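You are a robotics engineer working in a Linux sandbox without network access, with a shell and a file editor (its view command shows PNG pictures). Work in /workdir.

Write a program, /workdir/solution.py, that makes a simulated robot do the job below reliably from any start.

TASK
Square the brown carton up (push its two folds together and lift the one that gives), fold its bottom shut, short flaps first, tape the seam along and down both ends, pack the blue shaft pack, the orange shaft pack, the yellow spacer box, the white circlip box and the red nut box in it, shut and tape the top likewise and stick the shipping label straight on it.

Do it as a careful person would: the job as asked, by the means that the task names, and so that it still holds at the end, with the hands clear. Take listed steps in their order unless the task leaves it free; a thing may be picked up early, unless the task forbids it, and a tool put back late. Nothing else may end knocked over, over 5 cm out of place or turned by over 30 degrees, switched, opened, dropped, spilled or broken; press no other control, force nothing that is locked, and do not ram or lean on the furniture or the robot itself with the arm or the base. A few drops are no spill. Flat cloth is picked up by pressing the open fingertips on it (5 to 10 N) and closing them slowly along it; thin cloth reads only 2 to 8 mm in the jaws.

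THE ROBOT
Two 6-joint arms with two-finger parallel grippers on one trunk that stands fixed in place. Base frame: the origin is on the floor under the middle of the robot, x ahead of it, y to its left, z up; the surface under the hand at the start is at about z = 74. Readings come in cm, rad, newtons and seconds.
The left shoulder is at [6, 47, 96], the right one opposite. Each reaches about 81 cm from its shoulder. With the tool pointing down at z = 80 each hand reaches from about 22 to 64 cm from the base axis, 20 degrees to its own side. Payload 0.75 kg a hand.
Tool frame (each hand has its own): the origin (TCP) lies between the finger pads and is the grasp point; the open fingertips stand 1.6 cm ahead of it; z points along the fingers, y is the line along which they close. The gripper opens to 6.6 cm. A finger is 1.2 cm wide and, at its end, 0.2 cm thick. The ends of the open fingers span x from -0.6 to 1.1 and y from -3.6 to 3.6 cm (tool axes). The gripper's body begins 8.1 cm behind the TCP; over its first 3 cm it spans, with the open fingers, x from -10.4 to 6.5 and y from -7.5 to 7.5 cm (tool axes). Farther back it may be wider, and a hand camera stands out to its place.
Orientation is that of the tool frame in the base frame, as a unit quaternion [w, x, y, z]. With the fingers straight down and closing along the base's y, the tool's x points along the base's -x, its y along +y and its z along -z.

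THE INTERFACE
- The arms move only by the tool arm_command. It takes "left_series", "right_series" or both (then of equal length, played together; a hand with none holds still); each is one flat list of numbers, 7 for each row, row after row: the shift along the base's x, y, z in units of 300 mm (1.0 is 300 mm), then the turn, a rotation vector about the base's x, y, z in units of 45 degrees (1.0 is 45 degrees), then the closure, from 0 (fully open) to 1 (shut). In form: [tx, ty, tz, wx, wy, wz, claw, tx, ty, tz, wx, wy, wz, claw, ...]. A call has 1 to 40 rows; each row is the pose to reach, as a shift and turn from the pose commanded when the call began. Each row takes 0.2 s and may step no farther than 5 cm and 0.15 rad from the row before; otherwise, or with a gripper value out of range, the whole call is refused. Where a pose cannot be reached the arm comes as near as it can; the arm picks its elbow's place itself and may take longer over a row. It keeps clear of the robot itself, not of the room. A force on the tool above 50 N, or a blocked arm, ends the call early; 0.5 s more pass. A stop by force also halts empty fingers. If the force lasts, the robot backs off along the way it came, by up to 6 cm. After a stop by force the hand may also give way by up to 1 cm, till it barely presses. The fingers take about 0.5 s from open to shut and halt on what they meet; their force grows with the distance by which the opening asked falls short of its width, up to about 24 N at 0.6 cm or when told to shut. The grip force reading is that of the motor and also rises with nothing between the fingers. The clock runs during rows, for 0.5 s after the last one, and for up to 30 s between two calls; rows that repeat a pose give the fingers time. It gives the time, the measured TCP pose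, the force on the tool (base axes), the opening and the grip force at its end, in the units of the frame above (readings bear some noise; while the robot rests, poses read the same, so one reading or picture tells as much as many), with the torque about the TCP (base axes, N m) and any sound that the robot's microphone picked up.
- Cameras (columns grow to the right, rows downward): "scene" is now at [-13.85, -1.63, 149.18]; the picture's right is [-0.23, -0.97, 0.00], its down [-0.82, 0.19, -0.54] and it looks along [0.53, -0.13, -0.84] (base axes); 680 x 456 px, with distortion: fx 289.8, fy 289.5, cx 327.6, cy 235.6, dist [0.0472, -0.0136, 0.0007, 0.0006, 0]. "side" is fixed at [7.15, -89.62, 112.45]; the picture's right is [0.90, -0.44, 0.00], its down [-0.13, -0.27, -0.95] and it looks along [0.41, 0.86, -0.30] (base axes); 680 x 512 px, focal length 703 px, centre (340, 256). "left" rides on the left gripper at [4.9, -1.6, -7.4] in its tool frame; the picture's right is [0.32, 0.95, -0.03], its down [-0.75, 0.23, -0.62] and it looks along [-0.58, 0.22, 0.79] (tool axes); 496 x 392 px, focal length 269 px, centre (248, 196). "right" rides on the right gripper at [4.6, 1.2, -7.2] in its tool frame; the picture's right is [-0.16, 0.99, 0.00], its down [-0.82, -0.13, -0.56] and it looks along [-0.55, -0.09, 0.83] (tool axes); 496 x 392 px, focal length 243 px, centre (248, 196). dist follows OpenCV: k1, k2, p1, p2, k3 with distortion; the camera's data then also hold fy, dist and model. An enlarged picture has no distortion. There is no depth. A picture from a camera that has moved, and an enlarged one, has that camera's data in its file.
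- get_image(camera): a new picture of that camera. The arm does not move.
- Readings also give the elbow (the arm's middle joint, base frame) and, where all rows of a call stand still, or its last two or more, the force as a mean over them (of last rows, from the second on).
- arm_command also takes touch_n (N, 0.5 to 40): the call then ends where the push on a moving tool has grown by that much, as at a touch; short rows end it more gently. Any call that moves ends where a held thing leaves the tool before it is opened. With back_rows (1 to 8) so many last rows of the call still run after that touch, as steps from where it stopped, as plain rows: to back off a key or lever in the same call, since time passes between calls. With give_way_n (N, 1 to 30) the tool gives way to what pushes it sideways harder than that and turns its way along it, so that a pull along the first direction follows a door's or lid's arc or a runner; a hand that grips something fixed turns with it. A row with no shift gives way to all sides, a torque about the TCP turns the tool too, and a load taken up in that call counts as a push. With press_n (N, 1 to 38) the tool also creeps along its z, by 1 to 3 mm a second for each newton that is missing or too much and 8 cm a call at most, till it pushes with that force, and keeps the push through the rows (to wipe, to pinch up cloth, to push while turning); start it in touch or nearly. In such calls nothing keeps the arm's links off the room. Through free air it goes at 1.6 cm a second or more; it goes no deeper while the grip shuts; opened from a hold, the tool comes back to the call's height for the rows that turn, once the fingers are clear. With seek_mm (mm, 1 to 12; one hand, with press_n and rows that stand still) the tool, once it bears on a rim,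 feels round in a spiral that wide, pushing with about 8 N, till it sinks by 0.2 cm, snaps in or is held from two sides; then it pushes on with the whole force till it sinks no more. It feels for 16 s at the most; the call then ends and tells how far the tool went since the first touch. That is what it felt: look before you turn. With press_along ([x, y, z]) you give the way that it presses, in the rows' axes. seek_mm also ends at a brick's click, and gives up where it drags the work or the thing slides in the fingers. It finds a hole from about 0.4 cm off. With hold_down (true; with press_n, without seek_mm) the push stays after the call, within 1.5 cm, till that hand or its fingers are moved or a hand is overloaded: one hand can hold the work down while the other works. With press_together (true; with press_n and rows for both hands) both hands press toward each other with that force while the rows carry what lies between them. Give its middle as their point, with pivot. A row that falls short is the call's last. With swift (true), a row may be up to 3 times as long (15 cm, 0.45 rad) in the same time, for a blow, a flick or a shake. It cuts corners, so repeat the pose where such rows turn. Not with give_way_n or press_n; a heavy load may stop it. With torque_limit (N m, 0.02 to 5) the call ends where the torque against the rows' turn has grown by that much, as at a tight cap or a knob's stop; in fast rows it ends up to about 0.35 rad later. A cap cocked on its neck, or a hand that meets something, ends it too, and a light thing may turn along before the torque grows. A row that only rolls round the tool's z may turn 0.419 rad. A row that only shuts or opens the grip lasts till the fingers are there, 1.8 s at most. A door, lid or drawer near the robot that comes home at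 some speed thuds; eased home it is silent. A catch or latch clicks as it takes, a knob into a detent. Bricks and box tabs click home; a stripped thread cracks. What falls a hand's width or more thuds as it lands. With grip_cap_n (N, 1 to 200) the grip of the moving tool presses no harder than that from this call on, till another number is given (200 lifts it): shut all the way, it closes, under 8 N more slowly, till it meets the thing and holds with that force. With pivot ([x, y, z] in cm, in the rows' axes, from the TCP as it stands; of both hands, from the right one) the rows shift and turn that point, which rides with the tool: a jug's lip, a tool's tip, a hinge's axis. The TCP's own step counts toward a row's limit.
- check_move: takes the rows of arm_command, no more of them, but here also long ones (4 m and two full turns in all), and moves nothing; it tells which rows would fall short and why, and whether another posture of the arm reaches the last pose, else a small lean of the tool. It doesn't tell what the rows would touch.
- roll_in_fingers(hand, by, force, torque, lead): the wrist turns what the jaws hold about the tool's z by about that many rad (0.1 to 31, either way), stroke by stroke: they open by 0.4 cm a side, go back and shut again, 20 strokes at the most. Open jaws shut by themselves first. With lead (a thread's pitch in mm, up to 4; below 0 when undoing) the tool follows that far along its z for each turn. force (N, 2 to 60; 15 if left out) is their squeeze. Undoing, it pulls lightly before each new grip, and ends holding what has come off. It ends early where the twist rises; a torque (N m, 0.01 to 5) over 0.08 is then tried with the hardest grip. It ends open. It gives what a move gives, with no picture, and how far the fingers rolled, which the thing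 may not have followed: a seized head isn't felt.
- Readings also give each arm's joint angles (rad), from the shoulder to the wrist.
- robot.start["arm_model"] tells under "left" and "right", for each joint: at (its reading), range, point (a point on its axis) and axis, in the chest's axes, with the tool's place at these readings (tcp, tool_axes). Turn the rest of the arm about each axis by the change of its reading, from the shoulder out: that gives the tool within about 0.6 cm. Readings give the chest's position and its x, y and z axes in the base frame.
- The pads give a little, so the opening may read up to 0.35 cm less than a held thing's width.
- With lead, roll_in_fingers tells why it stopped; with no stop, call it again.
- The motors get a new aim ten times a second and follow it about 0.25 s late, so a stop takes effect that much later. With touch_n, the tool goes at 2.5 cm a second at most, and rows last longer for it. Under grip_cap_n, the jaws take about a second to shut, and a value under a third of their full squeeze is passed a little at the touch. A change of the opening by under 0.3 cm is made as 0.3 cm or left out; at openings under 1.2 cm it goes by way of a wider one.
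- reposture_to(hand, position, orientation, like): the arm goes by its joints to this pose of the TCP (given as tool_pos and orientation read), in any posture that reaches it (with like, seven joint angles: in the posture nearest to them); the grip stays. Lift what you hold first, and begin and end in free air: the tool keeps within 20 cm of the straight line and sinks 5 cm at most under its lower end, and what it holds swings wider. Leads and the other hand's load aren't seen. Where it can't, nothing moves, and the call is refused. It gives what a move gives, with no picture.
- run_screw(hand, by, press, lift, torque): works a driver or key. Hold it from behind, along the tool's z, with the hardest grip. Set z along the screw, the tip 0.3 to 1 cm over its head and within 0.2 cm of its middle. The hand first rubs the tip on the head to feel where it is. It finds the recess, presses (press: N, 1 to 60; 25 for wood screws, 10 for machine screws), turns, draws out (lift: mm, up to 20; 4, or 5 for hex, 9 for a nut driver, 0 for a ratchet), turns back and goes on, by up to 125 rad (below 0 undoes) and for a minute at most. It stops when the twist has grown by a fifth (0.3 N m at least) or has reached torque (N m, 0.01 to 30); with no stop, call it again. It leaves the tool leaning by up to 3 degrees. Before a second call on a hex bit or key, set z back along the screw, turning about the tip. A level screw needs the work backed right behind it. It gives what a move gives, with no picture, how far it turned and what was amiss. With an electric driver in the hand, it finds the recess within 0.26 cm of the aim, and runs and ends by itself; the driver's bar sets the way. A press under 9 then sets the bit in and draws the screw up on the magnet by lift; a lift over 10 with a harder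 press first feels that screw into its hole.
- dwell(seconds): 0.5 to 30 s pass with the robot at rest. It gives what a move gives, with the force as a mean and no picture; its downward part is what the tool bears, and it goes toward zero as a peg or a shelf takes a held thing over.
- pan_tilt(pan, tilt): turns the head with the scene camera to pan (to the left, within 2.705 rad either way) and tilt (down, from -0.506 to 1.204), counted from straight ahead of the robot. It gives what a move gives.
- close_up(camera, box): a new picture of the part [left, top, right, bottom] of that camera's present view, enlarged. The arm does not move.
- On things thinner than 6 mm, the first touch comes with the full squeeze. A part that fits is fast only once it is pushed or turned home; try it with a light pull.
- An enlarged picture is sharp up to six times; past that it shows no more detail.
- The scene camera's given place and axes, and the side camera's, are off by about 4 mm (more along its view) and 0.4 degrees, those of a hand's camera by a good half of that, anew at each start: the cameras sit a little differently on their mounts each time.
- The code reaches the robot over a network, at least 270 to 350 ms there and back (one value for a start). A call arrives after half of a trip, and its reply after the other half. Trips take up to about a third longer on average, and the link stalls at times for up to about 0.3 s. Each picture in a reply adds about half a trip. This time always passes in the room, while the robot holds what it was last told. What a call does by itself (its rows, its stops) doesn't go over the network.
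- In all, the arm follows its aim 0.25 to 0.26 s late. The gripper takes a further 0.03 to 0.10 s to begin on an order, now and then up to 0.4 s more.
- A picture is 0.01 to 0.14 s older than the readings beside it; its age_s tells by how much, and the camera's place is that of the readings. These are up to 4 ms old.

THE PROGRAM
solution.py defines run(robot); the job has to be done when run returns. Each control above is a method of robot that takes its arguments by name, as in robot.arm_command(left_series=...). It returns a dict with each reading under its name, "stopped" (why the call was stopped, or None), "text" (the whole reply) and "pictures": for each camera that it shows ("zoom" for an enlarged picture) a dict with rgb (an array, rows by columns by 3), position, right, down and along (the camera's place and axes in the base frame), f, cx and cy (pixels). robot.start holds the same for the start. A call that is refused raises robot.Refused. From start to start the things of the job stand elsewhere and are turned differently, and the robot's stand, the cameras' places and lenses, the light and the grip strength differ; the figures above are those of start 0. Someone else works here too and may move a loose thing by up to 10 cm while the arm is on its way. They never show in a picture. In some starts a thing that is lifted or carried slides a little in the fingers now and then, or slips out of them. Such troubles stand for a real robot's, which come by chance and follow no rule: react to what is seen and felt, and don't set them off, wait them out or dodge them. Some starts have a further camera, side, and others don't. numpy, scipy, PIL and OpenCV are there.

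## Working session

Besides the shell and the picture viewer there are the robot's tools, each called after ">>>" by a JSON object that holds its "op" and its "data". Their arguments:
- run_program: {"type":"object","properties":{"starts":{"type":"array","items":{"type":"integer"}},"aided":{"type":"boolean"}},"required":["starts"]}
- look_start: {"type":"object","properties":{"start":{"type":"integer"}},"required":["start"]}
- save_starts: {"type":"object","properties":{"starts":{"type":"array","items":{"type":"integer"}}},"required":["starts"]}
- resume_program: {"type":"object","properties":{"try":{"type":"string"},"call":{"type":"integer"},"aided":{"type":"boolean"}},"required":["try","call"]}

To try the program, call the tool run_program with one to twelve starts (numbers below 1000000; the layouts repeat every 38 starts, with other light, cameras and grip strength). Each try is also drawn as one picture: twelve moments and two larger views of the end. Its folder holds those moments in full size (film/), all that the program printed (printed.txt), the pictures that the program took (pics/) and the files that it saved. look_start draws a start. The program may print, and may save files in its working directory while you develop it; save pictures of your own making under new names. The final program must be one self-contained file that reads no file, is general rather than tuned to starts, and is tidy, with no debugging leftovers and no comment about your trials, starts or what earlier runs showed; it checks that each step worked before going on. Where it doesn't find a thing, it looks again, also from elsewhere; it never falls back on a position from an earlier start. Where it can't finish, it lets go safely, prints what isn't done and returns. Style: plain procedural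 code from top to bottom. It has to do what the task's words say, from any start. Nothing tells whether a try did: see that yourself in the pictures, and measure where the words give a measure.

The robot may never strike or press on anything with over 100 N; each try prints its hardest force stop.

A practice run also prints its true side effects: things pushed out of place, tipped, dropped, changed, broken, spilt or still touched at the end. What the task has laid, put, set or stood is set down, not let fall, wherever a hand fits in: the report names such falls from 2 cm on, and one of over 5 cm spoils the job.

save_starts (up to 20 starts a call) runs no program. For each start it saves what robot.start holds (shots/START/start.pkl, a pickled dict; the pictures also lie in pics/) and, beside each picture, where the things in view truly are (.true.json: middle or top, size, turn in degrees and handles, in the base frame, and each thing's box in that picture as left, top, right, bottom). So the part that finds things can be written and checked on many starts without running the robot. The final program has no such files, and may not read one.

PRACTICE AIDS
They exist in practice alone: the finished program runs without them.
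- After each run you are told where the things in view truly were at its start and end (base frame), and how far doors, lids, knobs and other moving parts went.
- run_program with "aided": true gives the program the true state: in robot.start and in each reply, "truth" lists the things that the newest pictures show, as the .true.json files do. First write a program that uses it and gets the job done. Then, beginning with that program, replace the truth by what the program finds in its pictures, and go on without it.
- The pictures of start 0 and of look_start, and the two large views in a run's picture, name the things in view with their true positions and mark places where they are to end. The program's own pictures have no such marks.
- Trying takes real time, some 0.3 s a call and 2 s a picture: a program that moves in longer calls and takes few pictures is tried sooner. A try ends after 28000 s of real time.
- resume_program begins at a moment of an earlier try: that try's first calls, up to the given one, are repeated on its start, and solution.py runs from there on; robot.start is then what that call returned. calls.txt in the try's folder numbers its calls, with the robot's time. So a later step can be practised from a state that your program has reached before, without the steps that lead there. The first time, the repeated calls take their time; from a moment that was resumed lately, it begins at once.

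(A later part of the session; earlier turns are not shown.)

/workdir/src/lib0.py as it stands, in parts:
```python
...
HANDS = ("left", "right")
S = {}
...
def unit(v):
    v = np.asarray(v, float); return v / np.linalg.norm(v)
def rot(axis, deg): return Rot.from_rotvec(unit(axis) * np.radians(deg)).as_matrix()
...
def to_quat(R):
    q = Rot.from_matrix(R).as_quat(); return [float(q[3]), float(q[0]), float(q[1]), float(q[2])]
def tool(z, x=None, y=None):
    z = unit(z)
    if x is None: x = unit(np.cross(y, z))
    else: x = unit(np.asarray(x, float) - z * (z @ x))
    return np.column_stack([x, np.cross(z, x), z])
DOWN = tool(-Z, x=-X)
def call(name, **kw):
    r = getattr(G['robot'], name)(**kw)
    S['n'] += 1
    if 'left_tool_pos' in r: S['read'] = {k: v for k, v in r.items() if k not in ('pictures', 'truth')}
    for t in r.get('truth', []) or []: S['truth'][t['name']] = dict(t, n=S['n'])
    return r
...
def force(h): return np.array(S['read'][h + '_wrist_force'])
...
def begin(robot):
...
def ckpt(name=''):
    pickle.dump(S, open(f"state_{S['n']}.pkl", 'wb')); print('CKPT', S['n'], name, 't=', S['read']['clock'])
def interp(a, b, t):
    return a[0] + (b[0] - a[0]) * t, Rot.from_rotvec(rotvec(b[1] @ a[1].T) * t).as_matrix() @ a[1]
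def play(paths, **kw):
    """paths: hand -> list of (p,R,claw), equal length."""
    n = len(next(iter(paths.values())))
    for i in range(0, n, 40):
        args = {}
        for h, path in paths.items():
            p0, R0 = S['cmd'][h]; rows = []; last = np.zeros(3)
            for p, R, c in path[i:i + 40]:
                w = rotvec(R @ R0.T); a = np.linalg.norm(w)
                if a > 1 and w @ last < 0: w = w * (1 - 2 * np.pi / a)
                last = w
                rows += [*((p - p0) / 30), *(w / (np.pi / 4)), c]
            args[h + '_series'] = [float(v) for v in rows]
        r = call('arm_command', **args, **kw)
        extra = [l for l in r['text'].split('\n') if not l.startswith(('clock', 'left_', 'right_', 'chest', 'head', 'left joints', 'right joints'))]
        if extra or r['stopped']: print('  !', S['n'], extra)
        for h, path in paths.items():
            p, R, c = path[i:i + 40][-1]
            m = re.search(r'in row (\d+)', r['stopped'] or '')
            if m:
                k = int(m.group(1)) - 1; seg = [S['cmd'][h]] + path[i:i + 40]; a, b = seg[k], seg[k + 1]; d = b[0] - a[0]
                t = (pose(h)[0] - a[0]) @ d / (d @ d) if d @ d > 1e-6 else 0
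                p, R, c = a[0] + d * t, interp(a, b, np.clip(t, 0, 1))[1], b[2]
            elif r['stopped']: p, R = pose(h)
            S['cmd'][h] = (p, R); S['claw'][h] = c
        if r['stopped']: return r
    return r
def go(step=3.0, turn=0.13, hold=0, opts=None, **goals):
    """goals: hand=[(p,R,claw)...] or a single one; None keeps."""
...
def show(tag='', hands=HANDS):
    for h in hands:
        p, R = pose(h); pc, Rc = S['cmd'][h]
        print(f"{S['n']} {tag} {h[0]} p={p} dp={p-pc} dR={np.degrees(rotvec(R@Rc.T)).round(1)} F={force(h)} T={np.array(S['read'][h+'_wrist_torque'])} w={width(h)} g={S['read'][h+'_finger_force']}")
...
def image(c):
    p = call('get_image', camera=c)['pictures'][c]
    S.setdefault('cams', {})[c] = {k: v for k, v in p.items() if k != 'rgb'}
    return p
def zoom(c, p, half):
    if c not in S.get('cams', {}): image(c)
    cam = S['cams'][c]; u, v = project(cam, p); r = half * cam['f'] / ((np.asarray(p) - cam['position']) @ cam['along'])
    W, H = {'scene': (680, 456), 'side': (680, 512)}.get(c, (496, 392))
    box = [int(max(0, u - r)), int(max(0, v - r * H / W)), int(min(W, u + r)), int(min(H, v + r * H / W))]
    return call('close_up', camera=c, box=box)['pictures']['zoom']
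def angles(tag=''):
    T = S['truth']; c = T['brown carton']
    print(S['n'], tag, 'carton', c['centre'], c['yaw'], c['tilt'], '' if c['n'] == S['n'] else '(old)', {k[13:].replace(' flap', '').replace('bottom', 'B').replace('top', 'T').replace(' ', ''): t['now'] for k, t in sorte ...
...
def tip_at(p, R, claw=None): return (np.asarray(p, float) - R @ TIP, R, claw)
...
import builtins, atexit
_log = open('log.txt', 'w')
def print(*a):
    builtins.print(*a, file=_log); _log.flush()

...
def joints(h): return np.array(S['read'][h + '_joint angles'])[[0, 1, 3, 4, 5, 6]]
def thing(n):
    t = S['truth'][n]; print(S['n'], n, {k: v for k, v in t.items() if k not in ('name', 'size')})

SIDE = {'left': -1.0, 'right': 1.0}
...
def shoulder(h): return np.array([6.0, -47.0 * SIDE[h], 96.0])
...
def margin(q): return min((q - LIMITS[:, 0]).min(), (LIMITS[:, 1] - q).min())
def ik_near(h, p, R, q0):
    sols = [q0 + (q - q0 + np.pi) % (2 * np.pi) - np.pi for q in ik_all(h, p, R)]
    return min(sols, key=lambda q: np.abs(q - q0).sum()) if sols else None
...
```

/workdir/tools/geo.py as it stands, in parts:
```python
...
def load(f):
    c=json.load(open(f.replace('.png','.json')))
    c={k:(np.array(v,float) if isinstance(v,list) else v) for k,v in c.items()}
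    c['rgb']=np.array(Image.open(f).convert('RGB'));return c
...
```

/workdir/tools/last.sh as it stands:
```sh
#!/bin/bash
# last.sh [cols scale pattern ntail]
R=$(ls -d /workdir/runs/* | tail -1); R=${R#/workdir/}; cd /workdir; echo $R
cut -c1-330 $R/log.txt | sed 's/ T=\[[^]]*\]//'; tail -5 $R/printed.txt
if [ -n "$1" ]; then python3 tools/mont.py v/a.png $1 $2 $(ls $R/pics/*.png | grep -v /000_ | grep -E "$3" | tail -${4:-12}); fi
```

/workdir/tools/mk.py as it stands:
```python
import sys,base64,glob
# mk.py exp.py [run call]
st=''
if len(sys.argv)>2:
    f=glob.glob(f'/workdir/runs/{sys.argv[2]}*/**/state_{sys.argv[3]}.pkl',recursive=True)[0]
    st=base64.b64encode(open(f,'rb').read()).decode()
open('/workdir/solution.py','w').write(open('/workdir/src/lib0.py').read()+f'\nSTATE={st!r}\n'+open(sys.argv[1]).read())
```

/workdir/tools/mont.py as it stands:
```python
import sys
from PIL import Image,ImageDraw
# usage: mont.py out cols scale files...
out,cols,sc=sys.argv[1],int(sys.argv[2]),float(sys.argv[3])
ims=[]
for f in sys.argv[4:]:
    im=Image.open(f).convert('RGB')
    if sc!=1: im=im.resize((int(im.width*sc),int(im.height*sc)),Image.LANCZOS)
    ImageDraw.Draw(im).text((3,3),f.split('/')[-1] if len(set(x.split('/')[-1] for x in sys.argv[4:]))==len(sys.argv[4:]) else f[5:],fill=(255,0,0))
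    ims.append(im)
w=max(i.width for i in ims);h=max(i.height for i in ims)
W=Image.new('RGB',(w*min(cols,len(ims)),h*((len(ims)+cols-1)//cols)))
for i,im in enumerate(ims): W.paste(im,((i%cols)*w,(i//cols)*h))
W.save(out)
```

View /workdir/v/a.png

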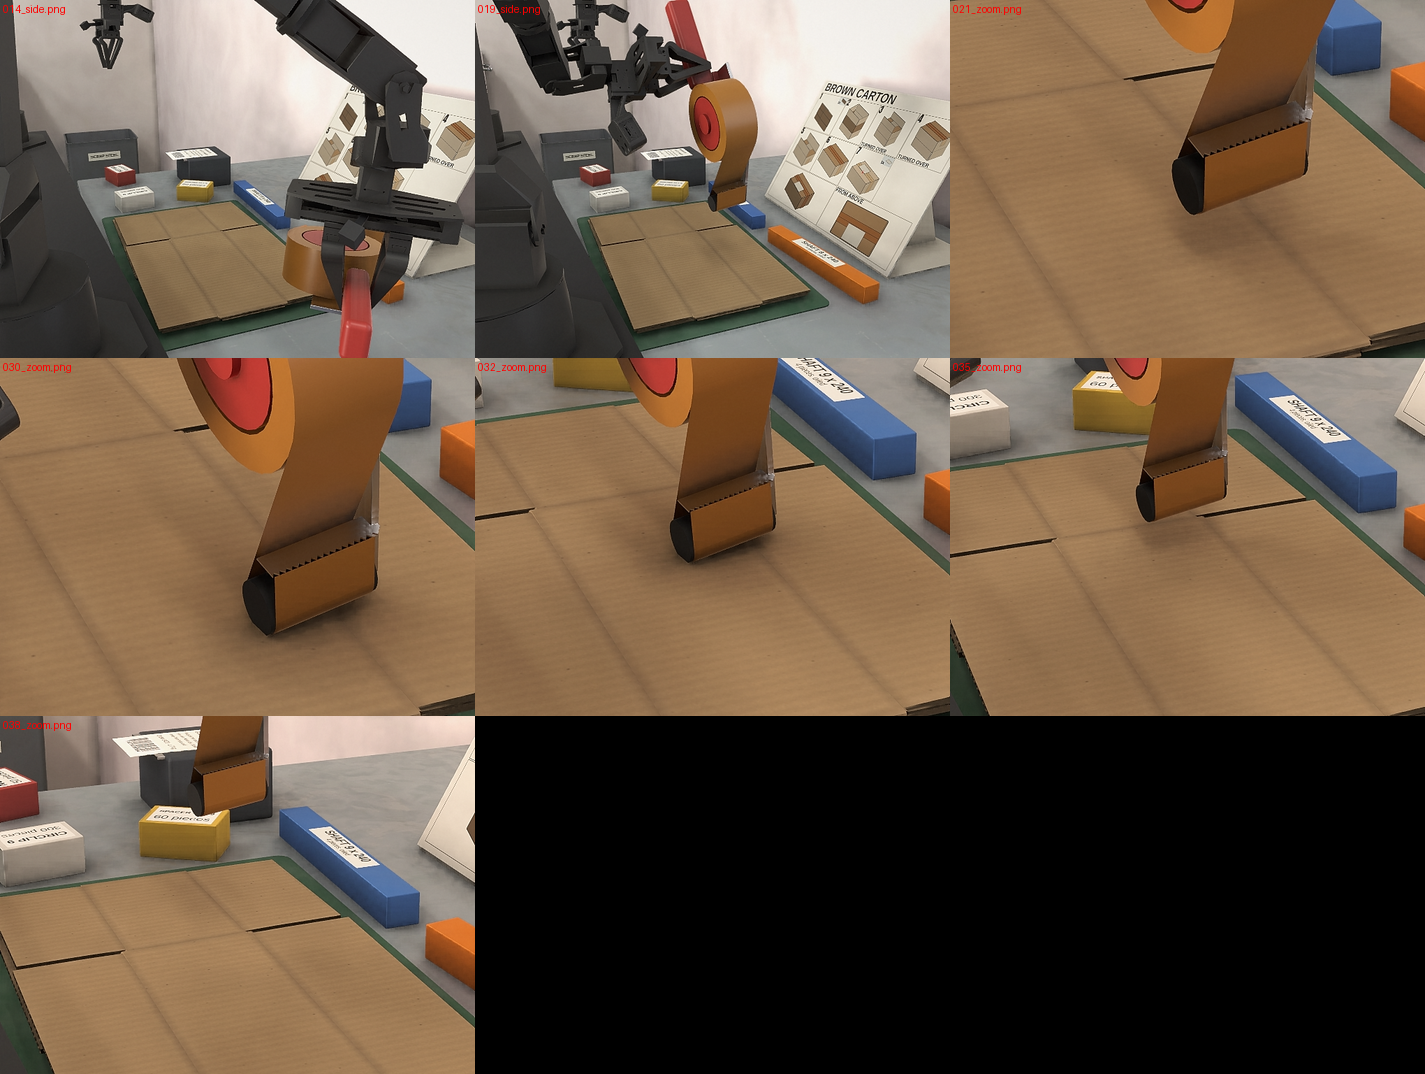

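```bash
cd /workdir; cat > exp/e5.py <<'EOF'
def run(robot):
    begin(robot)
    ROL=np.array([-19.0,-3.3,2.6])
    def G_(p,t,yaw=0):
        R=rot(Z,yaw)@rot(-X,t)@tool(X,x=Z)@rot(Y,-6.5)
        return (np.array(p)-R@ROL,R)
    print(G_([0,0,0],0))
    ROL[2]=2.2
    def G_(p,t,yaw=0):
        R=rot(Z,yaw)@rot(-X,t)@rot(Y,6.5)@tool(X,x=Z)
        return (np.array(p)-R@ROL,R)
    go(right=G_([37,-25,82],-35),hold=2); show('',['right'])
    go(right=G_([37,-25,75.2],-35),step=0.8,hold=2); show('',['right'])
    zoom('side',[37,-24,78],12); thing('red tape gun')
    go(right=[G_([37,-25,75.2],0),G_([37,-15,75.2],0)],step=0.8,hold=2); show('',['right'])
    zoom('side',[37,-20,78],12); thing('red tape gun')
    go(right=[G_([37,-15,75.2],50),G_([37,-5,75.2],50)],step=0.8,hold=2); show('',['right'])
    zoom('side',[37,-12,78],12); thing('red tape gun')
    ckpt()
    go(right=[G_([37,-5,84],30),G_([37,-2.7,84],20,86)],step=2,hold=2); show('',['right']); print(joints('right'))
    go(right=G_([37,-2.7,75],20,86),step=0.8,hold=2); show('',['right'])
    zoom('scene',[37,-3,78],12); thing('red tape gun')
    go(right=G_([29,-2.2,75],20,86),step=0.8,hold=2); show('',['right'])
    zoom('side',[33,-3,78],12); thing('red tape gun')
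    ckpt()
    go(right=G_([29,-2.2,85],20,86),step=0.8,hold=2); show('',['right'])
    zoom('side',[33,-3,78],12); thing('red tape gun')
EOF
python3 tools/mk.py exp/e5.py 007 29
```

```text
(no output)
```

>>> {"op": "resume_program", "data": {"try": "007_start0", "call": 29, "aided": true}}

```text
start 0: the program ran to its end; ended at 87 s after 15 calls; force stops 2, the hardest at 58 N; side effects: ct gun is still touched; picture: runs/008_start0/film.png
truly, at the start (base frame, cm): brown carton middle [36.7, -8.2, 74.2], turned -94.0 degrees; blue shaft pack middle [55.3, -0.3, 75.2], turned -95.0 degrees; brown carton inside top [32.2, -7.9, 82.4], turned -94.0 degrees; orange shaft pack middle [54.6, -30.7, 75.2], turned -88.0 degrees; yellow spacer box middle [45.1, 12.3, 75.6], turned -37.0 degrees; white circlip box middle [31.0, 12.9, 75.6], turned -176.0 degrees; red nut box middle [32.3, 32.5, 75.6], turned 102.0 degrees; shipping label middle [48.8, 24.0, 81.3], turned -94.0 degrees; brown carton left bottom flap middle [28.3, -2.1, 74.9], turned to 0.0 degrees (shut 90.0, open 0.0); brown carton front bottom flap middle [27.6, -7.5, 74.2], turned to 0.0 degrees (shut 90.0, open 0.0); brown carton left wall middle [37.1, -2.7, 74.9], turned to 2.0 degrees (shut 90.0, open 0.0); label feeder middle [51.3, 23.8, 77.6], turned -94.0 degrees; brown carton back bottom flap middle [26.4, -23.5, 75.2], turned to 0.0 degrees (shut 90.0, open 0.0); brown carton back wall middle [35.5, -24.2, 75.2], turned to 178.0 degrees (shut 90.0, open 0.0); brown carton left top flap middle [45.8, -3.4, 74.9], turned to 0.0 degrees (shut 90.0, open 0.0); brown carton front top flap middle [45.8, -8.9, 74.2], turned to 0.0 degrees (shut 90.0, open 0.0)
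truly, at the end (base frame, cm): blue shaft pack middle [55.3, -0.3, 75.2], turned -95.0 degrees; brown carton inside top [32.2, -7.9, 82.4], turned -94.0 degrees; orange shaft pack middle [54.6, -30.7, 75.2], turned -88.0 degrees; yellow spacer box middle [45.1, 12.3, 75.6], turned -37.0 degrees; white circlip box middle [31.0, 12.9, 75.6], turned -176.0 degrees; red nut box middle [32.3, 32.5, 75.6], turned 102.0 degrees; shipping label middle [48.8, 24.0, 81.3], turned -94.0 degrees; red tape gun middle [29.1, -4.2, 94.8], turned -14.0 degrees; brown carton left bottom flap middle [28.3, -2.1, 74.9], turned to 0.0 degrees (shut 90.0, open 0.0); brown carton front bottom flap middle [27.6, -7.5, 74.2], turned to 0.0 degrees (shut 90.0, open 0.0); brown carton left wall middle [37.1, -2.7, 74.9], turned to 2.0 degrees (shut 90.0, open 0.0); brown carton back bottom flap middle [26.4, -23.5, 75.2], turned to 0.0 degrees (shut 90.0, open 0.0); brown carton left top flap middle [45.8, -3.3, 74.9], turned to 0.0 degrees (shut 90.0, open 0.0); brown carton back wall middle [35.5, -24.2, 75.2], turned to 178.0 degrees (shut 90.0, open 0.0); brown carton right bottom flap middle [26.4, -29.0, 74.5], turned to 0.0 degrees (shut 90.0, open 0.0); label feeder middle [51.3, 23.8, 77.6], turned -94.0 degrees
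truly, parts that move: brown carton left bottom flap turns from 90 (shut) to 0 (open) degrees: 0 at the start, 0 to 0 on the way, 0 at the end; brown carton front bottom flap turns from 90 (shut) to 0 (open) degrees: 0 at the start, 0 to 0 on the way, 0 at the end; brown carton left wall turns from 90 (shut) to 0 (open) degrees: 2 at the start, 2 to 2 on the way, 2 at the end; brown carton back bottom flap turns from 90 (shut) to 0 (open) degrees: 0 at the start, 0 to 0 on the way, 0 at the end; brown carton back wall turns from 90 (shut) to 0 (open) degrees: 178 at the start, 178 to 178 on the way, 178 at the end; brown carton left top flap turns from 90 (shut) to 0 (open) degrees: 0 at the start, 0 to 0 on the way, 0 at the end; brown carton front top flap turns from 90 (shut) to 0 (open) degrees: 0 at the start, 0 to 0 on the way, 0 at the end; brown carton right wall turns from 90 (shut) to 0 (open) degrees: 2 at the start, 2 to 2 on the way, 2 at the end
```

```bash
cd /workdir; tools/last.sh 3 0.7 . 6
```

```text
runs/008_start0
(array([-0.43, -3.3 , 19.17]), array([[ 0.11,  0.  ,  0.99],
       [ 0.  , -1.  ,  0.  ],
       [ 0.99,  0.  , -0.11]]))
  ! 30 ['right hand out of reach, approached as far as the arm can: row 10 (row 10: joint 6 at its end (1 is at the shoulder); short by 0.9 cm and 0.035 rad)']
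30  r p=[ 36.72 -32.69  98.06] dp=[-0.25  5.98  2.28] dR=[-14.7   1.6  -0.7] F=[  4.2   7.7 -10.2] w=2.17 g=24.1
  ! 31 ['right hand out of reach, approached as far as the arm can: row 1 (row 1: joint 6 at its end (1 is at the shoulder); short by 0.6 cm and 0.0 rad)']
31  r p=[ 36.68 -32.77  98.03] dp=[-0.29  5.9   9.05] dR=[-14.7   1.7  -0.7] F=[  5.5   5.6 -11. ] w=2.17 g=23.4
32 red tape gun {'centre': [36.9, -33.0, 92.8], 'yaw': 86.0, 'tilt': 90, 'foot_top_z': [76.2, 109.3], 'handles': [[36.7, -35.0, 102.0]], 'n': 32}
33  r p=[ 36.63 -12.65 103.25] dp=[-0.34  5.65  8.92] dR=[-13.2   0.8  -0.7] F=[-1.7 -9.3 -3.9] w=2.17 g=23.9
34 red tape gun {'centre': [36.9, -15.5, 98.6], 'yaw': -83.0, 'tilt': 91, 'foot_top_z': [82.3, 114.9], 'handles': [[36.7, -12.0, 107.5]], 'n': 34}
  ! 35 ['right hand out of reach, approached as far as the arm can: row 31 (row 31: joint 2 at its end (1 is at the shoulder); short by 1.0 cm and 0.0 rad)']
35  r p=[36.79 10.21 98.19] dp=[-0.18  2.68  8.17] dR=[-13.3   0.3  -0. ] F=[ 0.5  2.3 -2.4] w=2.17 g=24.4
36 red tape gun {'centre': [37.4, 5.2, 97.1], 'yaw': -87.0, 'tilt': 91, 'foot_top_z': [84.2, 110.1], 'handles': [[36.9, 14.2, 100.2]], 'n': 36}
CKPT 36  t= 72.0
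  ! 37 ['stops so far: 1, the hardest at 50 N', 'stopped in row 3 (right hand): the force on the tool passed its limit at 50 N (the readings are from after the stop); the commanded pose is now the measured one']
37  r p=[36.67  9.26 92.29] dp=[-0.3   2.29  1.09] dR=[-21.2   2.3   0.1] F=[ -1.3 -14.6  -2.3] w=2.17 g=23.9
[ 1.39  1.22  0.58  1.64 -1.48  0.64]
  ! 38 ['the right wrist leant on something, up to 19 N', 'stops so far: 2, the hardest at 58 N', 'stopped in row 3 (right hand): the force on the tool passed its limit at 58 N (the readings are from after the stop); the commanded pose is now the measured one']
38  r p=[36.22  7.9  85.56] dp=[-1.45 -1.03 -5.04] dR=[-31.4  -2.2  -4.3] F=[ -1.6 -14.1   3.5] w=2.25 g=23.8
40 red tape gun {'centre': [37.2, 2.7, 85.4], 'yaw': -84.0, 'tilt': 85, 'foot_top_z': [74.8, 95.9], 'handles': [[36.1, 12.0, 86.3]], 'n': 40}
  ! 41 ['stops so far: 2, the hardest at 58 N']
41  r p=[24.12 -2.66 89.16] dp=[-1.45 -0.67 -4.94] dR=[ -9.3 -32.7  -3.6] F=[ 2.8  6.3 -2.8] w=2.35 g=24.2
42 red tape gun {'centre': [29.6, -4.1, 88.1], 'yaw': -17.0, 'tilt': 81, 'foot_top_z': [74.5, 101.8], 'handles': [[21.0, -1.8, 91.5]], 'n': 42}
CKPT 42  t= 81.7
  ! 43 ['stops so far: 2, the hardest at 58 N']
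43  r p=[23.92 -2.96 97.16] dp=[-1.65 -0.97 -6.94] dR=[-10.9 -27.3  -3.2] F=[ -1.5  -0.9 -13.2] w=2.17 g=24.2
44 red tape gun {'centre': [29.1, -4.2, 94.8], 'yaw': -14.0, 'tilt': 85, 'foot_top_z': [79.4, 110.3], 'handles': [[21.5, -2.5, 100.2]], 'n': 44}
```

View /workdir/v/a.png

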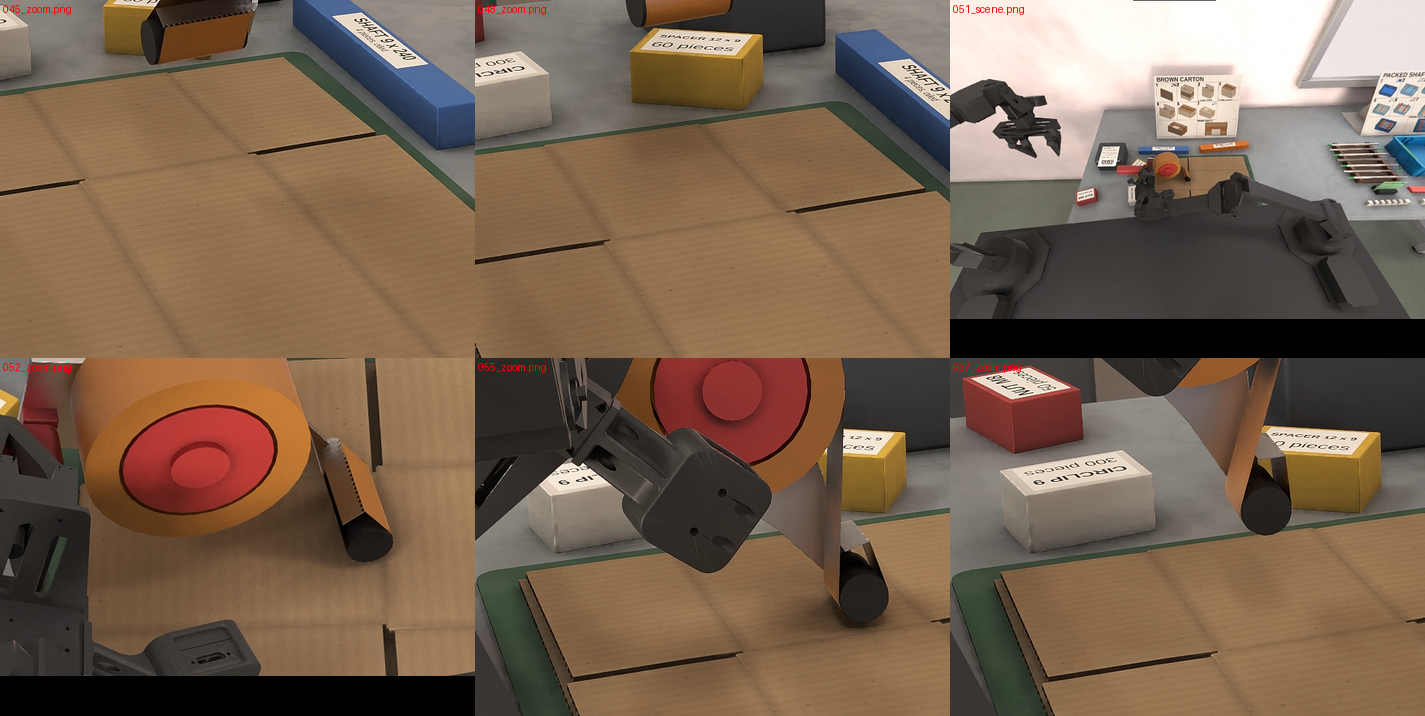

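```bash
cd /workdir; python3 - <<'EOF'
s=open('src/lib0.py').read()
s=s.replace("""    n = len(next(iter(paths.values())))
""","""    n = len(next(iter(paths.values())))
    for h, path in paths.items():
        q = joints(h)
        for k, (p, R, c) in enumerate(path):
            q1 = ik_near(h, p, R, q)
            if q1 is None or margin(q1) < 0.01: raise RuntimeError(f'unreachable {h} row {k}/{n} {p} {q1} from {q}')
            q = q1
""")
s=s.replace("""        if r['stopped']: return r
""","""        for h in paths:
            qc = ik_near(h, *S['cmd'][h], joints(h))
            if qc is not None: builtins.print(json.dumps([S['n'], h, list(qc), list(joints(h)), list(force(h)), bool(r['stopped'] or kw)]), file=_jl, flush=True)
        if r['stopped']: return r
""")
s=s.replace("_log = open('log.txt', 'w')","_log = open('log.txt', 'w'); _jl = open('joints.txt', 'w')")
s+='''
def cs(deg): return np.cos(np.radians(deg)), np.sin(np.radians(deg))
def lean(d, deg):
    c, s = cs(deg); return -Z * c + unit(d) * s
'''
open('src/lib0.py','w').write(s)
EOF
cat > tools/dry.py <<'EOF'
# dry-run of solution.py with an ideal kinematic robot (reach checks only)
import sys,pickle,json,glob,os,numpy as np,importlib.util
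os.makedirs('/tmp/dry',exist_ok=True); os.chdir('/tmp/dry')
sp=importlib.util.spec_from_file_location('sol','/workdir/solution.py');m=importlib.util.module_from_spec(sp);sp.loader.exec_module(m)
s=int(sys.argv[1]); st=pickle.load(open(f'/workdir/shots/{s}/start.pkl','rb'))
st['truth']=[t for f in glob.glob(f'/workdir/shots/{s}/pics/*.true.json') for t in json.load(open(f))['things']]
class Rb:
    start=st
    def rd(s): return dict(m.S['read'],text='',stopped=None,pictures=dict(st['pictures'],zoom=st['pictures']['side']))
    def arm_command(s,**kw):
        r=s.rd()
        for h in m.HANDS:
            if h+'_series' in kw:
                p0,R0=m.S['cmd'][h];q=m.joints(h)
                for row in np.array(kw[h+'_series']).reshape(-1,7):
                    p=p0+row[:3]*30;R=m.Rot.from_rotvec(row[3:6]*np.pi/4).as_matrix()@R0;q=m.ik_near(h,p,R,q)
                r[h+'_tool_pos']=list(p);r[h+'_orientation']=m.to_quat(R);r[h+'_joint angles']=list(np.insert(q,2,0))
                if len(sys.argv)>2: print(m.S['n']+1,h,p,q)
        return r
    def __getattr__(s,n): return lambda **kw:s.rd()
m.run(Rb()); print('dry ok')
EOF
cat > exp/e6.py <<'EOF'
def run(robot):
    begin(robot)
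    c=S['truth']['brown carton']; C=np.array(c['centre']); C[2]-=0.2
    u=rot(Z,c['yaw'])@X; w=np.cross(Z,u)
    S.update(C=C,u=u,w=w)
    call('pan_tilt',pan=-0.1,tilt=0.85)
    RL=tool(lean(u,15),x=u)
    def RR(t): return tool(lean(-u,t),x=-w)
    def lower(p,t):
        R=RR(t); return tip_at(p+R[:,1]*3.3,R)
    pl=C-15.2*u; pr=C+31*u
    go(left=tip_at(pl+12*Z,RL),right=lower(pr+12*Z,20),step=4)
    go(left=tip_at(pl-1.2*Z,RL),right=lower(pr-1.4*Z,20),step=1.5); show()
    go(right=lower(pr-0.8*Z-2.8*u,20),step=0.5); show()
    image('side'); angles()
    H=C+13.5*u-u*1.3
    def arc(ph):
        c,s=cs(ph); t=min(35,20+ph*0.5); d=np.interp(ph,[0,30,60,70,90,130],[0.8,2,4.5,5.8,5.8,5.8]); sh=u*np.interp(ph,[20,70],[0,6])
        drop=min(d,6.6*cs(t)[1])
        return lower(H+sh+u*(16*c-drop*min(np.tan(np.radians(t)),c/max(s,1e-3)))+Z*(16*s+0.4-d),t), tip_at(pl+sh-0.9*Z,RL)
    for a,b in((0,30),(30,50),(50,70)):
        W=[arc(p) for p in range(a+5,b+1,5)]
        go(right=[x[0] for x in W],left=[x[1] for x in W],step=1); show(str(b))
        image('side'); angles()
    ckpt()
    go(left=(S['cmd']['left'][0]+25*Z-15*u,)); image('side'); angles()
    ckpt()
    for top in (110,125,140):
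        go(right=[arc(p)[0] for p in range(75,top+1,5)],step=1); show(str(top),['right'])
        image('side'); angles()
        ckpt()
        W=[arc(p)[0] for p in range(top,59,-5)]
        go(right=[(p+3.5*Z,R) for p,R,c in W],step=1); show('back',['right'])
        image('side'); angles()
        call('dwell',seconds=5); image('scene'); angles()
        ckpt()
EOF
python3 tools/mk.py exp/e6.py; python3 tools/dry.py 20
```

```text
dry ok
```

>>> {"op": "run_program", "data": {"starts": [20], "aided": true}}

```text
start 20: the program ran to its end; ended at 84 s after 31 calls; force stops 2, the hardest at 50 N; side effects: none; picture: runs/009_start20/film.png
truly, at the start (base frame, cm): brown carton middle [44.3, -0.7, 74.1], turned -92.0 degrees; blue shaft pack middle [64.3, -24.6, 75.1], turned -84.0 degrees; brown carton inside top [39.8, -0.5, 82.2], turned -92.0 degrees; orange shaft pack middle [63.7, 7.4, 75.1], turned -90.0 degrees; yellow spacer box middle [42.9, 37.6, 75.4], turned 138.0 degrees; white circlip box middle [30.3, 18.5, 75.4], turned 103.0 degrees; red nut box middle [43.8, 28.4, 75.4], turned 12.0 degrees; shipping label middle [54.1, 31.2, 81.2], turned -89.0 degrees; brown carton left bottom flap middle [35.8, 5.2, 74.7], turned to 0.0 degrees (shut 90.0, open 0.0); label feeder middle [56.7, 31.2, 77.4], turned -89.0 degrees; brown carton left wall middle [44.5, 4.8, 74.7], turned to 2.0 degrees (shut 90.0, open 0.0); brown carton front bottom flap middle [35.2, -0.3, 74.1], turned to 0.0 degrees (shut 90.0, open 0.0); brown carton back bottom flap middle [34.6, -16.3, 75.0], turned to 0.0 degrees (shut 90.0, open 0.0); brown carton left top flap middle [53.2, 4.5, 74.7], turned to 0.0 degrees (shut 90.0, open 0.0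); brown carton back wall middle [43.7, -16.6, 75.0], turned to 178.0 degrees (shut 90.0, open 0.0); brown carton front top flap middle [53.4, -1.0, 74.1], turned to 0.0 degrees (shut 90.0, open 0.0)
truly, at the end (base frame, cm): brown carton middle [47.4, 0.8, 74.1], turned -95.0 degrees; blue shaft pack middle [64.3, -24.6, 75.1], turned -84.0 degrees; brown carton inside top [42.9, 1.3, 82.2], turned -95.0 degrees; orange shaft pack middle [63.7, 7.4, 75.1], turned -90.0 degrees; yellow spacer box middle [42.9, 37.6, 75.4], turned 138.0 degrees; white circlip box middle [30.3, 18.5, 75.4], turned 103.0 degrees; red nut box middle [43.8, 28.4, 75.4], turned 12.0 degrees; shipping label middle [54.1, 31.2, 81.2], turned -89.0 degrees; brown carton back wall middle [45.9, -15.1, 75.0], turned to 178.0 degrees (shut 90.0, open 0.0); brown carton right bottom flap middle [36.6, -19.7, 74.3], turned to 0.1 degrees (shut 90.0, open 0.0); brown carton back bottom flap middle [36.8, -14.2, 75.0], turned to 0.3 degrees (shut 90.0, open 0.0); brown carton back top flap middle [54.9, -16.0, 75.0], turned to 0.3 degrees (shut 90.0, open 0.0); label feeder middle [56.7, 31.2, 77.4], turned -89.0 degrees; red tape gun middle [50.4, -44.9, 76.6], turned 3.0 degrees; brown carton front bottom flap middle [38.3, 1.7, 74.1], turned to 0.4 degrees (shut 90.0, open 0.0); brown carton front top flap middle [56.5, 0.0, 74.1], turned to 0.0 degrees (shut 90.0, open 0.0)
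truly, parts that move: brown carton left bottom flap turns from 90 (shut) to 0 (open) degrees: 0 at the start, -1 to 0.9 on the way, -1 at the end; brown carton left wall turns from 90 (shut) to 0 (open) degrees: 2 at the start, 2 to 2.1 on the way, 2 at the end; brown carton front bottom flap turns from 90 (shut) to 0 (open) degrees: 0 at the start, -0.7 to 0.4 on the way, 0.4 at the end; brown carton back bottom flap turns from 90 (shut) to 0 (open) degrees: 0 at the start, 0 to 0.3 on the way, 0.3 at the end; brown carton left top flap turns from 90 (shut) to 0 (open) degrees: 0 at the start, 0 to 0 on the way, 0 at the end; brown carton back wall turns from 90 (shut) to 0 (open) degrees: 178 at the start, 177.9 to 178 on the way, 178 at the end; brown carton front top flap turns from 90 (shut) to 0 (open) degrees: 0 at the start, 0 to 0 on the way, 0 at the end; brown carton back top flap turns from 90 (shut) to 0 (open) degrees: 0 at the start, 0 to 0.3 on the way, 0.3 at the end
```

```bash
cd /workdir; tools/last.sh 4 0.5 side 12
```

```text
runs/009_start20
3  l p=[44.75 15.13 75.74] dp=[-0.1  -0.02  1.56] dR=[ 0.9 -0.3 -0. ] F=[-5.8  8.  22.2] w=6.6 g=0.2
3  r p=[ 43.48 -29.19  76.64] dp=[-0.08 -0.05  1.51] dR=[ 1.3 -0.6 -0.2] F=[-4.8 -4.2 16.7] w=6.58 g=0.1
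4  l p=[44.76 15.14 75.73] dp=[-0.09 -0.01  1.55] dR=[ 0.8 -0.4 -0.2] F=[-7.2  7.9 27.4] w=6.6 g=0.1
4  r p=[ 43.64 -28.74  76.59] dp=[-0.01 -2.4   0.86] dR=[-0.1  0.1 -1.6] F=[-12.4 -21.1  14. ] w=6.6 g=0.0
5  carton [44.3, -0.7, 74.1] -92.0 0  {'backB': 0.0, 'backT': 0.0, 'backwall': 178.0, 'frontB': 0.0, 'frontT': 0.0, 'leftB': 0.0, 'leftT': 0.0, 'leftwall': 2.0}
6 30 l p=[44.72 15.24 75.69] dp=[-0.09  1.29  1.21] dR=[1.6 0.7 2.1] F=[-22.1  24.9  26.9] w=6.6 g=0.5
6 30 r p=[ 43.69 -26.49  82.42] dp=[-0.02 -1.73 -1.08] dR=[-1.1  1.2 -0.9] F=[  7.7 -12.4  -3.8] w=6.6 g=0.1
7  carton [45.8, 0.5, 75.7] -95.0 7  {'backB': 0.0, 'backT': 0.0, 'backwall': 178.0, 'frontB': 0.0, 'leftB': 0.0, 'leftT': 0.0, 'leftwall': 2.0, 'rightB': -0.0}
  ! 8 ['stops so far: 1, the hardest at 50 N', 'stopped in row 3 (left hand): the force on the tool passed its limit at 50 N (the readings are from after the stop); the commanded pose is now the measured one']
8 50 l p=[45.02 15.16 75.77] dp=[ 0.17 -0.01  1.29] dR=[2.4 1.3 2.6] F=[0.4 0.4 7.8] w=6.47 g=0.0
8 50 r p=[ 43.72 -26.42  83.41] dp=[ 0.05 -0.5   0.52] dR=[-0.6  1.2 -1.5] F=[-2.1 -1.3  2.7] w=6.6 g=0.1
9  carton [45.9, 0.5, 76.0] -95.0 8  {'backB': 0.0, 'backT': 0.0, 'backwall': 177.9, 'frontB': 0.0, 'frontT': 0.0, 'leftB': -0.0, 'leftT': 0.0, 'leftwall': 2.1}
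  ! 10 ['stops so far: 2, the hardest at 50 N', 'stopped in row 8 (left hand): the force on the tool passed its limit at 50 N (the readings are from after the stop); the commanded pose is now the measured one']
10 70 l p=[46.37 14.87 75.75] dp=[ 1.52 -0.05  1.27] dR=[5.  0.9 2. ] F=[ 5.9 -1.9  4.1] w=6.53 g=0.0
10 70 r p=[ 44.97 -26.22  84.91] dp=[ 1.31 -0.1  -2.06] dR=[-3.4  2.  -4. ] F=[ 3.7 -0.5  2.2] w=6.6 g=0.1
11  carton [47.3, 0.4, 76.5] -96.0 10  {'backB': 0.0, 'backT': 0.0, 'backwall': 178.0, 'frontB': -0.7, 'leftB': 0.9, 'leftT': 0.0, 'leftwall': 2.0, 'rightB': -0.0}
CKPT 11  t= 18.8
  ! 12 ['stops so far: 2, the hardest at 50 N']
13  carton [47.4, 0.8, 74.1] -95.0 0  {'backB': 0.3, 'backT': 0.3, 'backwall': 178.0, 'frontB': 0.4, 'frontT': 0.0, 'rightB': 0.1}
CKPT 13  t= 22.3
  ! 14 ['stops so far: 2, the hardest at 50 N']
14 110 r p=[ 45.05 -13.43  84.58] dp=[ 0.93 -0.41 -2.16] dR=[-3.5  2.5 -4.2] F=[-9.1 -6.2  2.2] w=6.6 g=0.1
15  carton [47.4, 0.8, 74.1] -95.0 0  {'backB': 0.3, 'backT': 0.3, 'backwall': 178.0, 'frontB': 0.4, 'frontT': 0.0, 'leftB': -1.0, 'leftwall': 2.0, 'rightB': 0.1}
CKPT 15  t= 27.9
  ! 16 ['stops so far: 2, the hardest at 50 N']
16 back r p=[ 45.02 -21.74  87.01] dp=[ 1.2  -0.02 -3.35] dR=[-3.9  3.2 -4.2] F=[ 9.3  5.2 -3.5] w=6.6 g=0.1
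17  carton [47.4, 0.8, 74.1] -95.0 0  {'backB': 0.3, 'backT': 0.3, 'backwall': 178.0, 'frontB': 0.4, 'frontT': 0.0, 'rightB': 0.1}
19  carton [47.4, 0.8, 74.1] -95.0 0  {'backB': 0.3, 'backT': 0.3, 'backwall': 178.0, 'frontB': 0.4, 'frontT': 0.0, 'rightB': 0.1}
CKPT 19  t= 40.5
  ! 20 ['stops so far: 2, the hardest at 50 N']
20 125 r p=[ 45.13 -11.09  82.54] dp=[ 0.93 -0.5  -2.27] dR=[-3.7  2.4 -4.1] F=[-8.8 -5.7  2.8] w=6.6 g=0.0
21  carton [47.4, 0.8, 74.1] -95.0 0  {'backB': 0.3, 'backT': 0.3, 'backwall': 178.0, 'frontB': 0.4, 'frontT': 0.0, 'leftB': -1.0, 'leftwall': 2.0, 'rightB': 0.1}
CKPT 21  t= 46.8
  ! 22 ['stops so far: 2, the hardest at 50 N']
22 back r p=[ 44.92 -21.7   87.01] dp=[ 1.1   0.02 -3.35] dR=[-3.9  3.2 -4.2] F=[10.1  4.  -3. ] w=6.6 g=0.0
23  carton [47.4, 0.8, 74.1] -95.0 0  {'backB': 0.3, 'backT': 0.3, 'backwall': 178.0, 'frontB': 0.4, 'frontT': 0.0, 'rightB': 0.1}
25  carton [47.4, 0.8, 74.1] -95.0 0  {'backB': 0.3, 'backT': 0.3, 'backwall': 178.0, 'frontB': 0.4, 'frontT': 0.0, 'rightB': 0.1}
CKPT 25  t= 60.5
  ! 26 ['stops so far: 2, the hardest at 50 N']
26 140 r p=[45.17 -9.86 79.71] dp=[ 0.92 -0.49 -2.28] dR=[-3.7  2.5 -4.3] F=[-7.7 -6.2  4.3] w=6.6 g=0.0
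27  carton [47.4, 0.8, 74.1] -95.0 0  {'backB': 0.3, 'backT': 0.3, 'backwall': 178.0, 'frontB': 0.4, 'frontT': 0.0, 'leftB': -1.0, 'leftwall': 2.0, 'rightB': 0.1}
CKPT 27  t= 68.0
  ! 28 ['stops so far: 2, the hardest at 50 N']
28 back r p=[ 44.99 -21.71  87.01] dp=[ 1.17  0.01 -3.35] dR=[-3.9  3.2 -4.2] F=[ 9.9  5.8 -3.6] w=6.6 g=0.1
29  carton [47.4, 0.8, 74.1] -95.0 0  {'backB': 0.3, 'backT': 0.3, 'backwall': 178.0, 'frontB': 0.4, 'frontT': 0.0, 'rightB': 0.1}
31  carton [47.4, 0.8, 74.1] -95.0 0  {'backB': 0.3, 'backT': 0.3, 'backwall': 178.0, 'frontB': 0.4, 'frontT': 0.0, 'rightB': 0.1}
CKPT 31  t= 83.0
```

View /workdir/v/a.png

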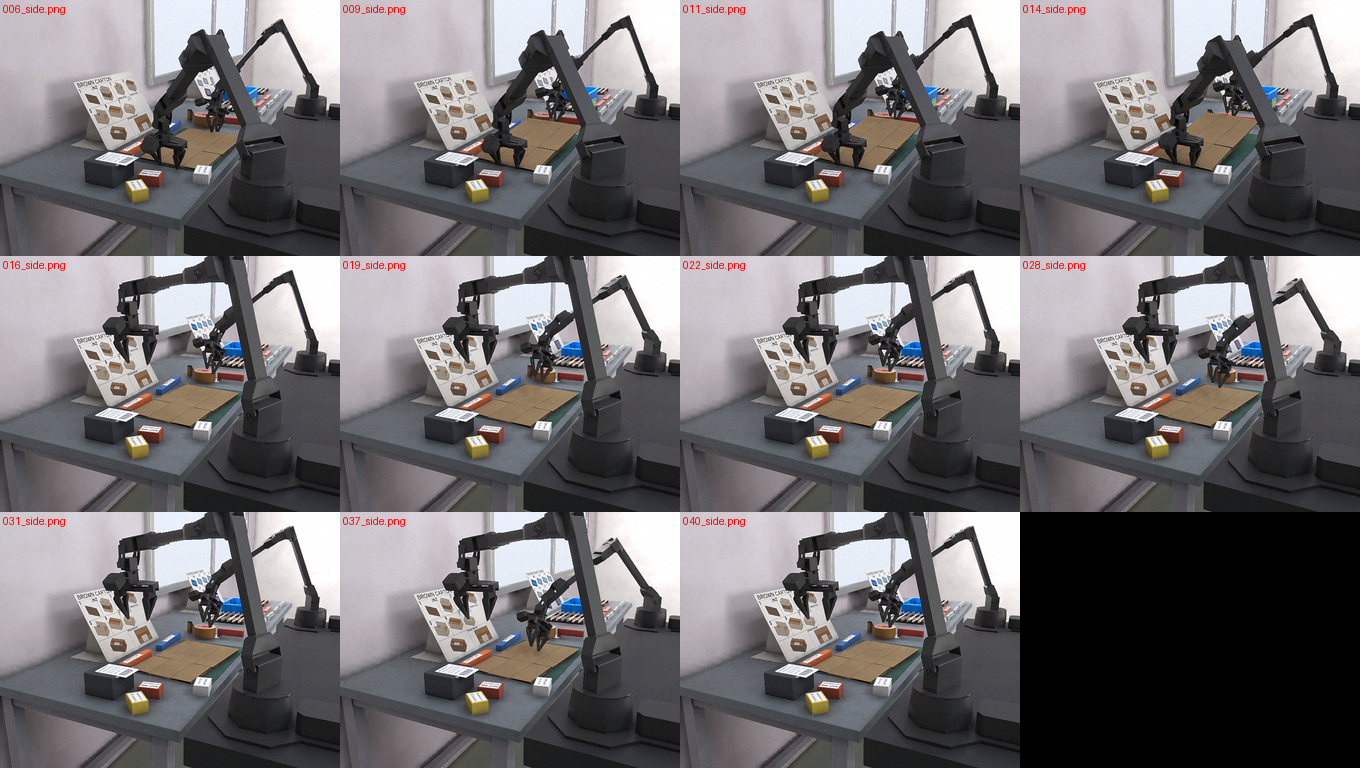

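```bash
cd /workdir; python3 - <<'EOF'
s=open('src/lib0.py').read()
s=s.replace("            if m:\n","            if m and \"row's line\" in r['stopped']:\n")
s=s.replace("list(force(h)), bool","list(force(h)) + S['read'][h + '_wrist_torque'], bool")
s=s.replace("'right joints'))]","'right joints', 'stops so far'))]")
s=s.replace("        if r['stopped']: return r\n","        if r['stopped'] and 'its limit' in r['stopped']: raise RuntimeError(r['stopped'])\n        if r['stopped']: return r\n")
open('src/lib0.py','w').write(s)
EOF
cat > exp/e7.py <<'EOF'
def run(robot):
    begin(robot)
    rng=np.random.default_rng(1)
    for h in HANDS:
        p=np.array([38,-SIDE[h]*25.,102]); r=call('reposture_to',hand=h,position=list(p),orientation=to_quat(DOWN)); S['cmd'][h]=(p,DOWN); show('rep',[h])
    for k in range(22):
        goals={}
        for h in HANDS:
            while True:
                p=np.array([rng.uniform(32,50),-SIDE[h]*rng.uniform(14,40),rng.uniform(92,108)])
                rad=unit((p-shoulder(h))*[1,1,0])
                R=tool(lean(rot(Z,rng.uniform(-50,50))@rad,rng.uniform(0,45)),x=rot(Z,rng.uniform(-30,30))@-X)
                q=ik_near(h,p,R,joints(h))
                if q is not None and margin(q)>0.15 and q[4]>0.4: break
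            goals[h]=(p,R)
        go(**goals)
        for j in range(2):
            go(**{h:(S['cmd'][h][0]+rng.normal(0,[0.3,1.0][k%2],3),) for h in HANDS},step=1)
        if k%4==0: go(**{h:(None,) for h in HANDS},hold=10)
EOF
python3 tools/mk.py exp/e7.py; python3 tools/dry.py 20
```

```text
dry ok
```

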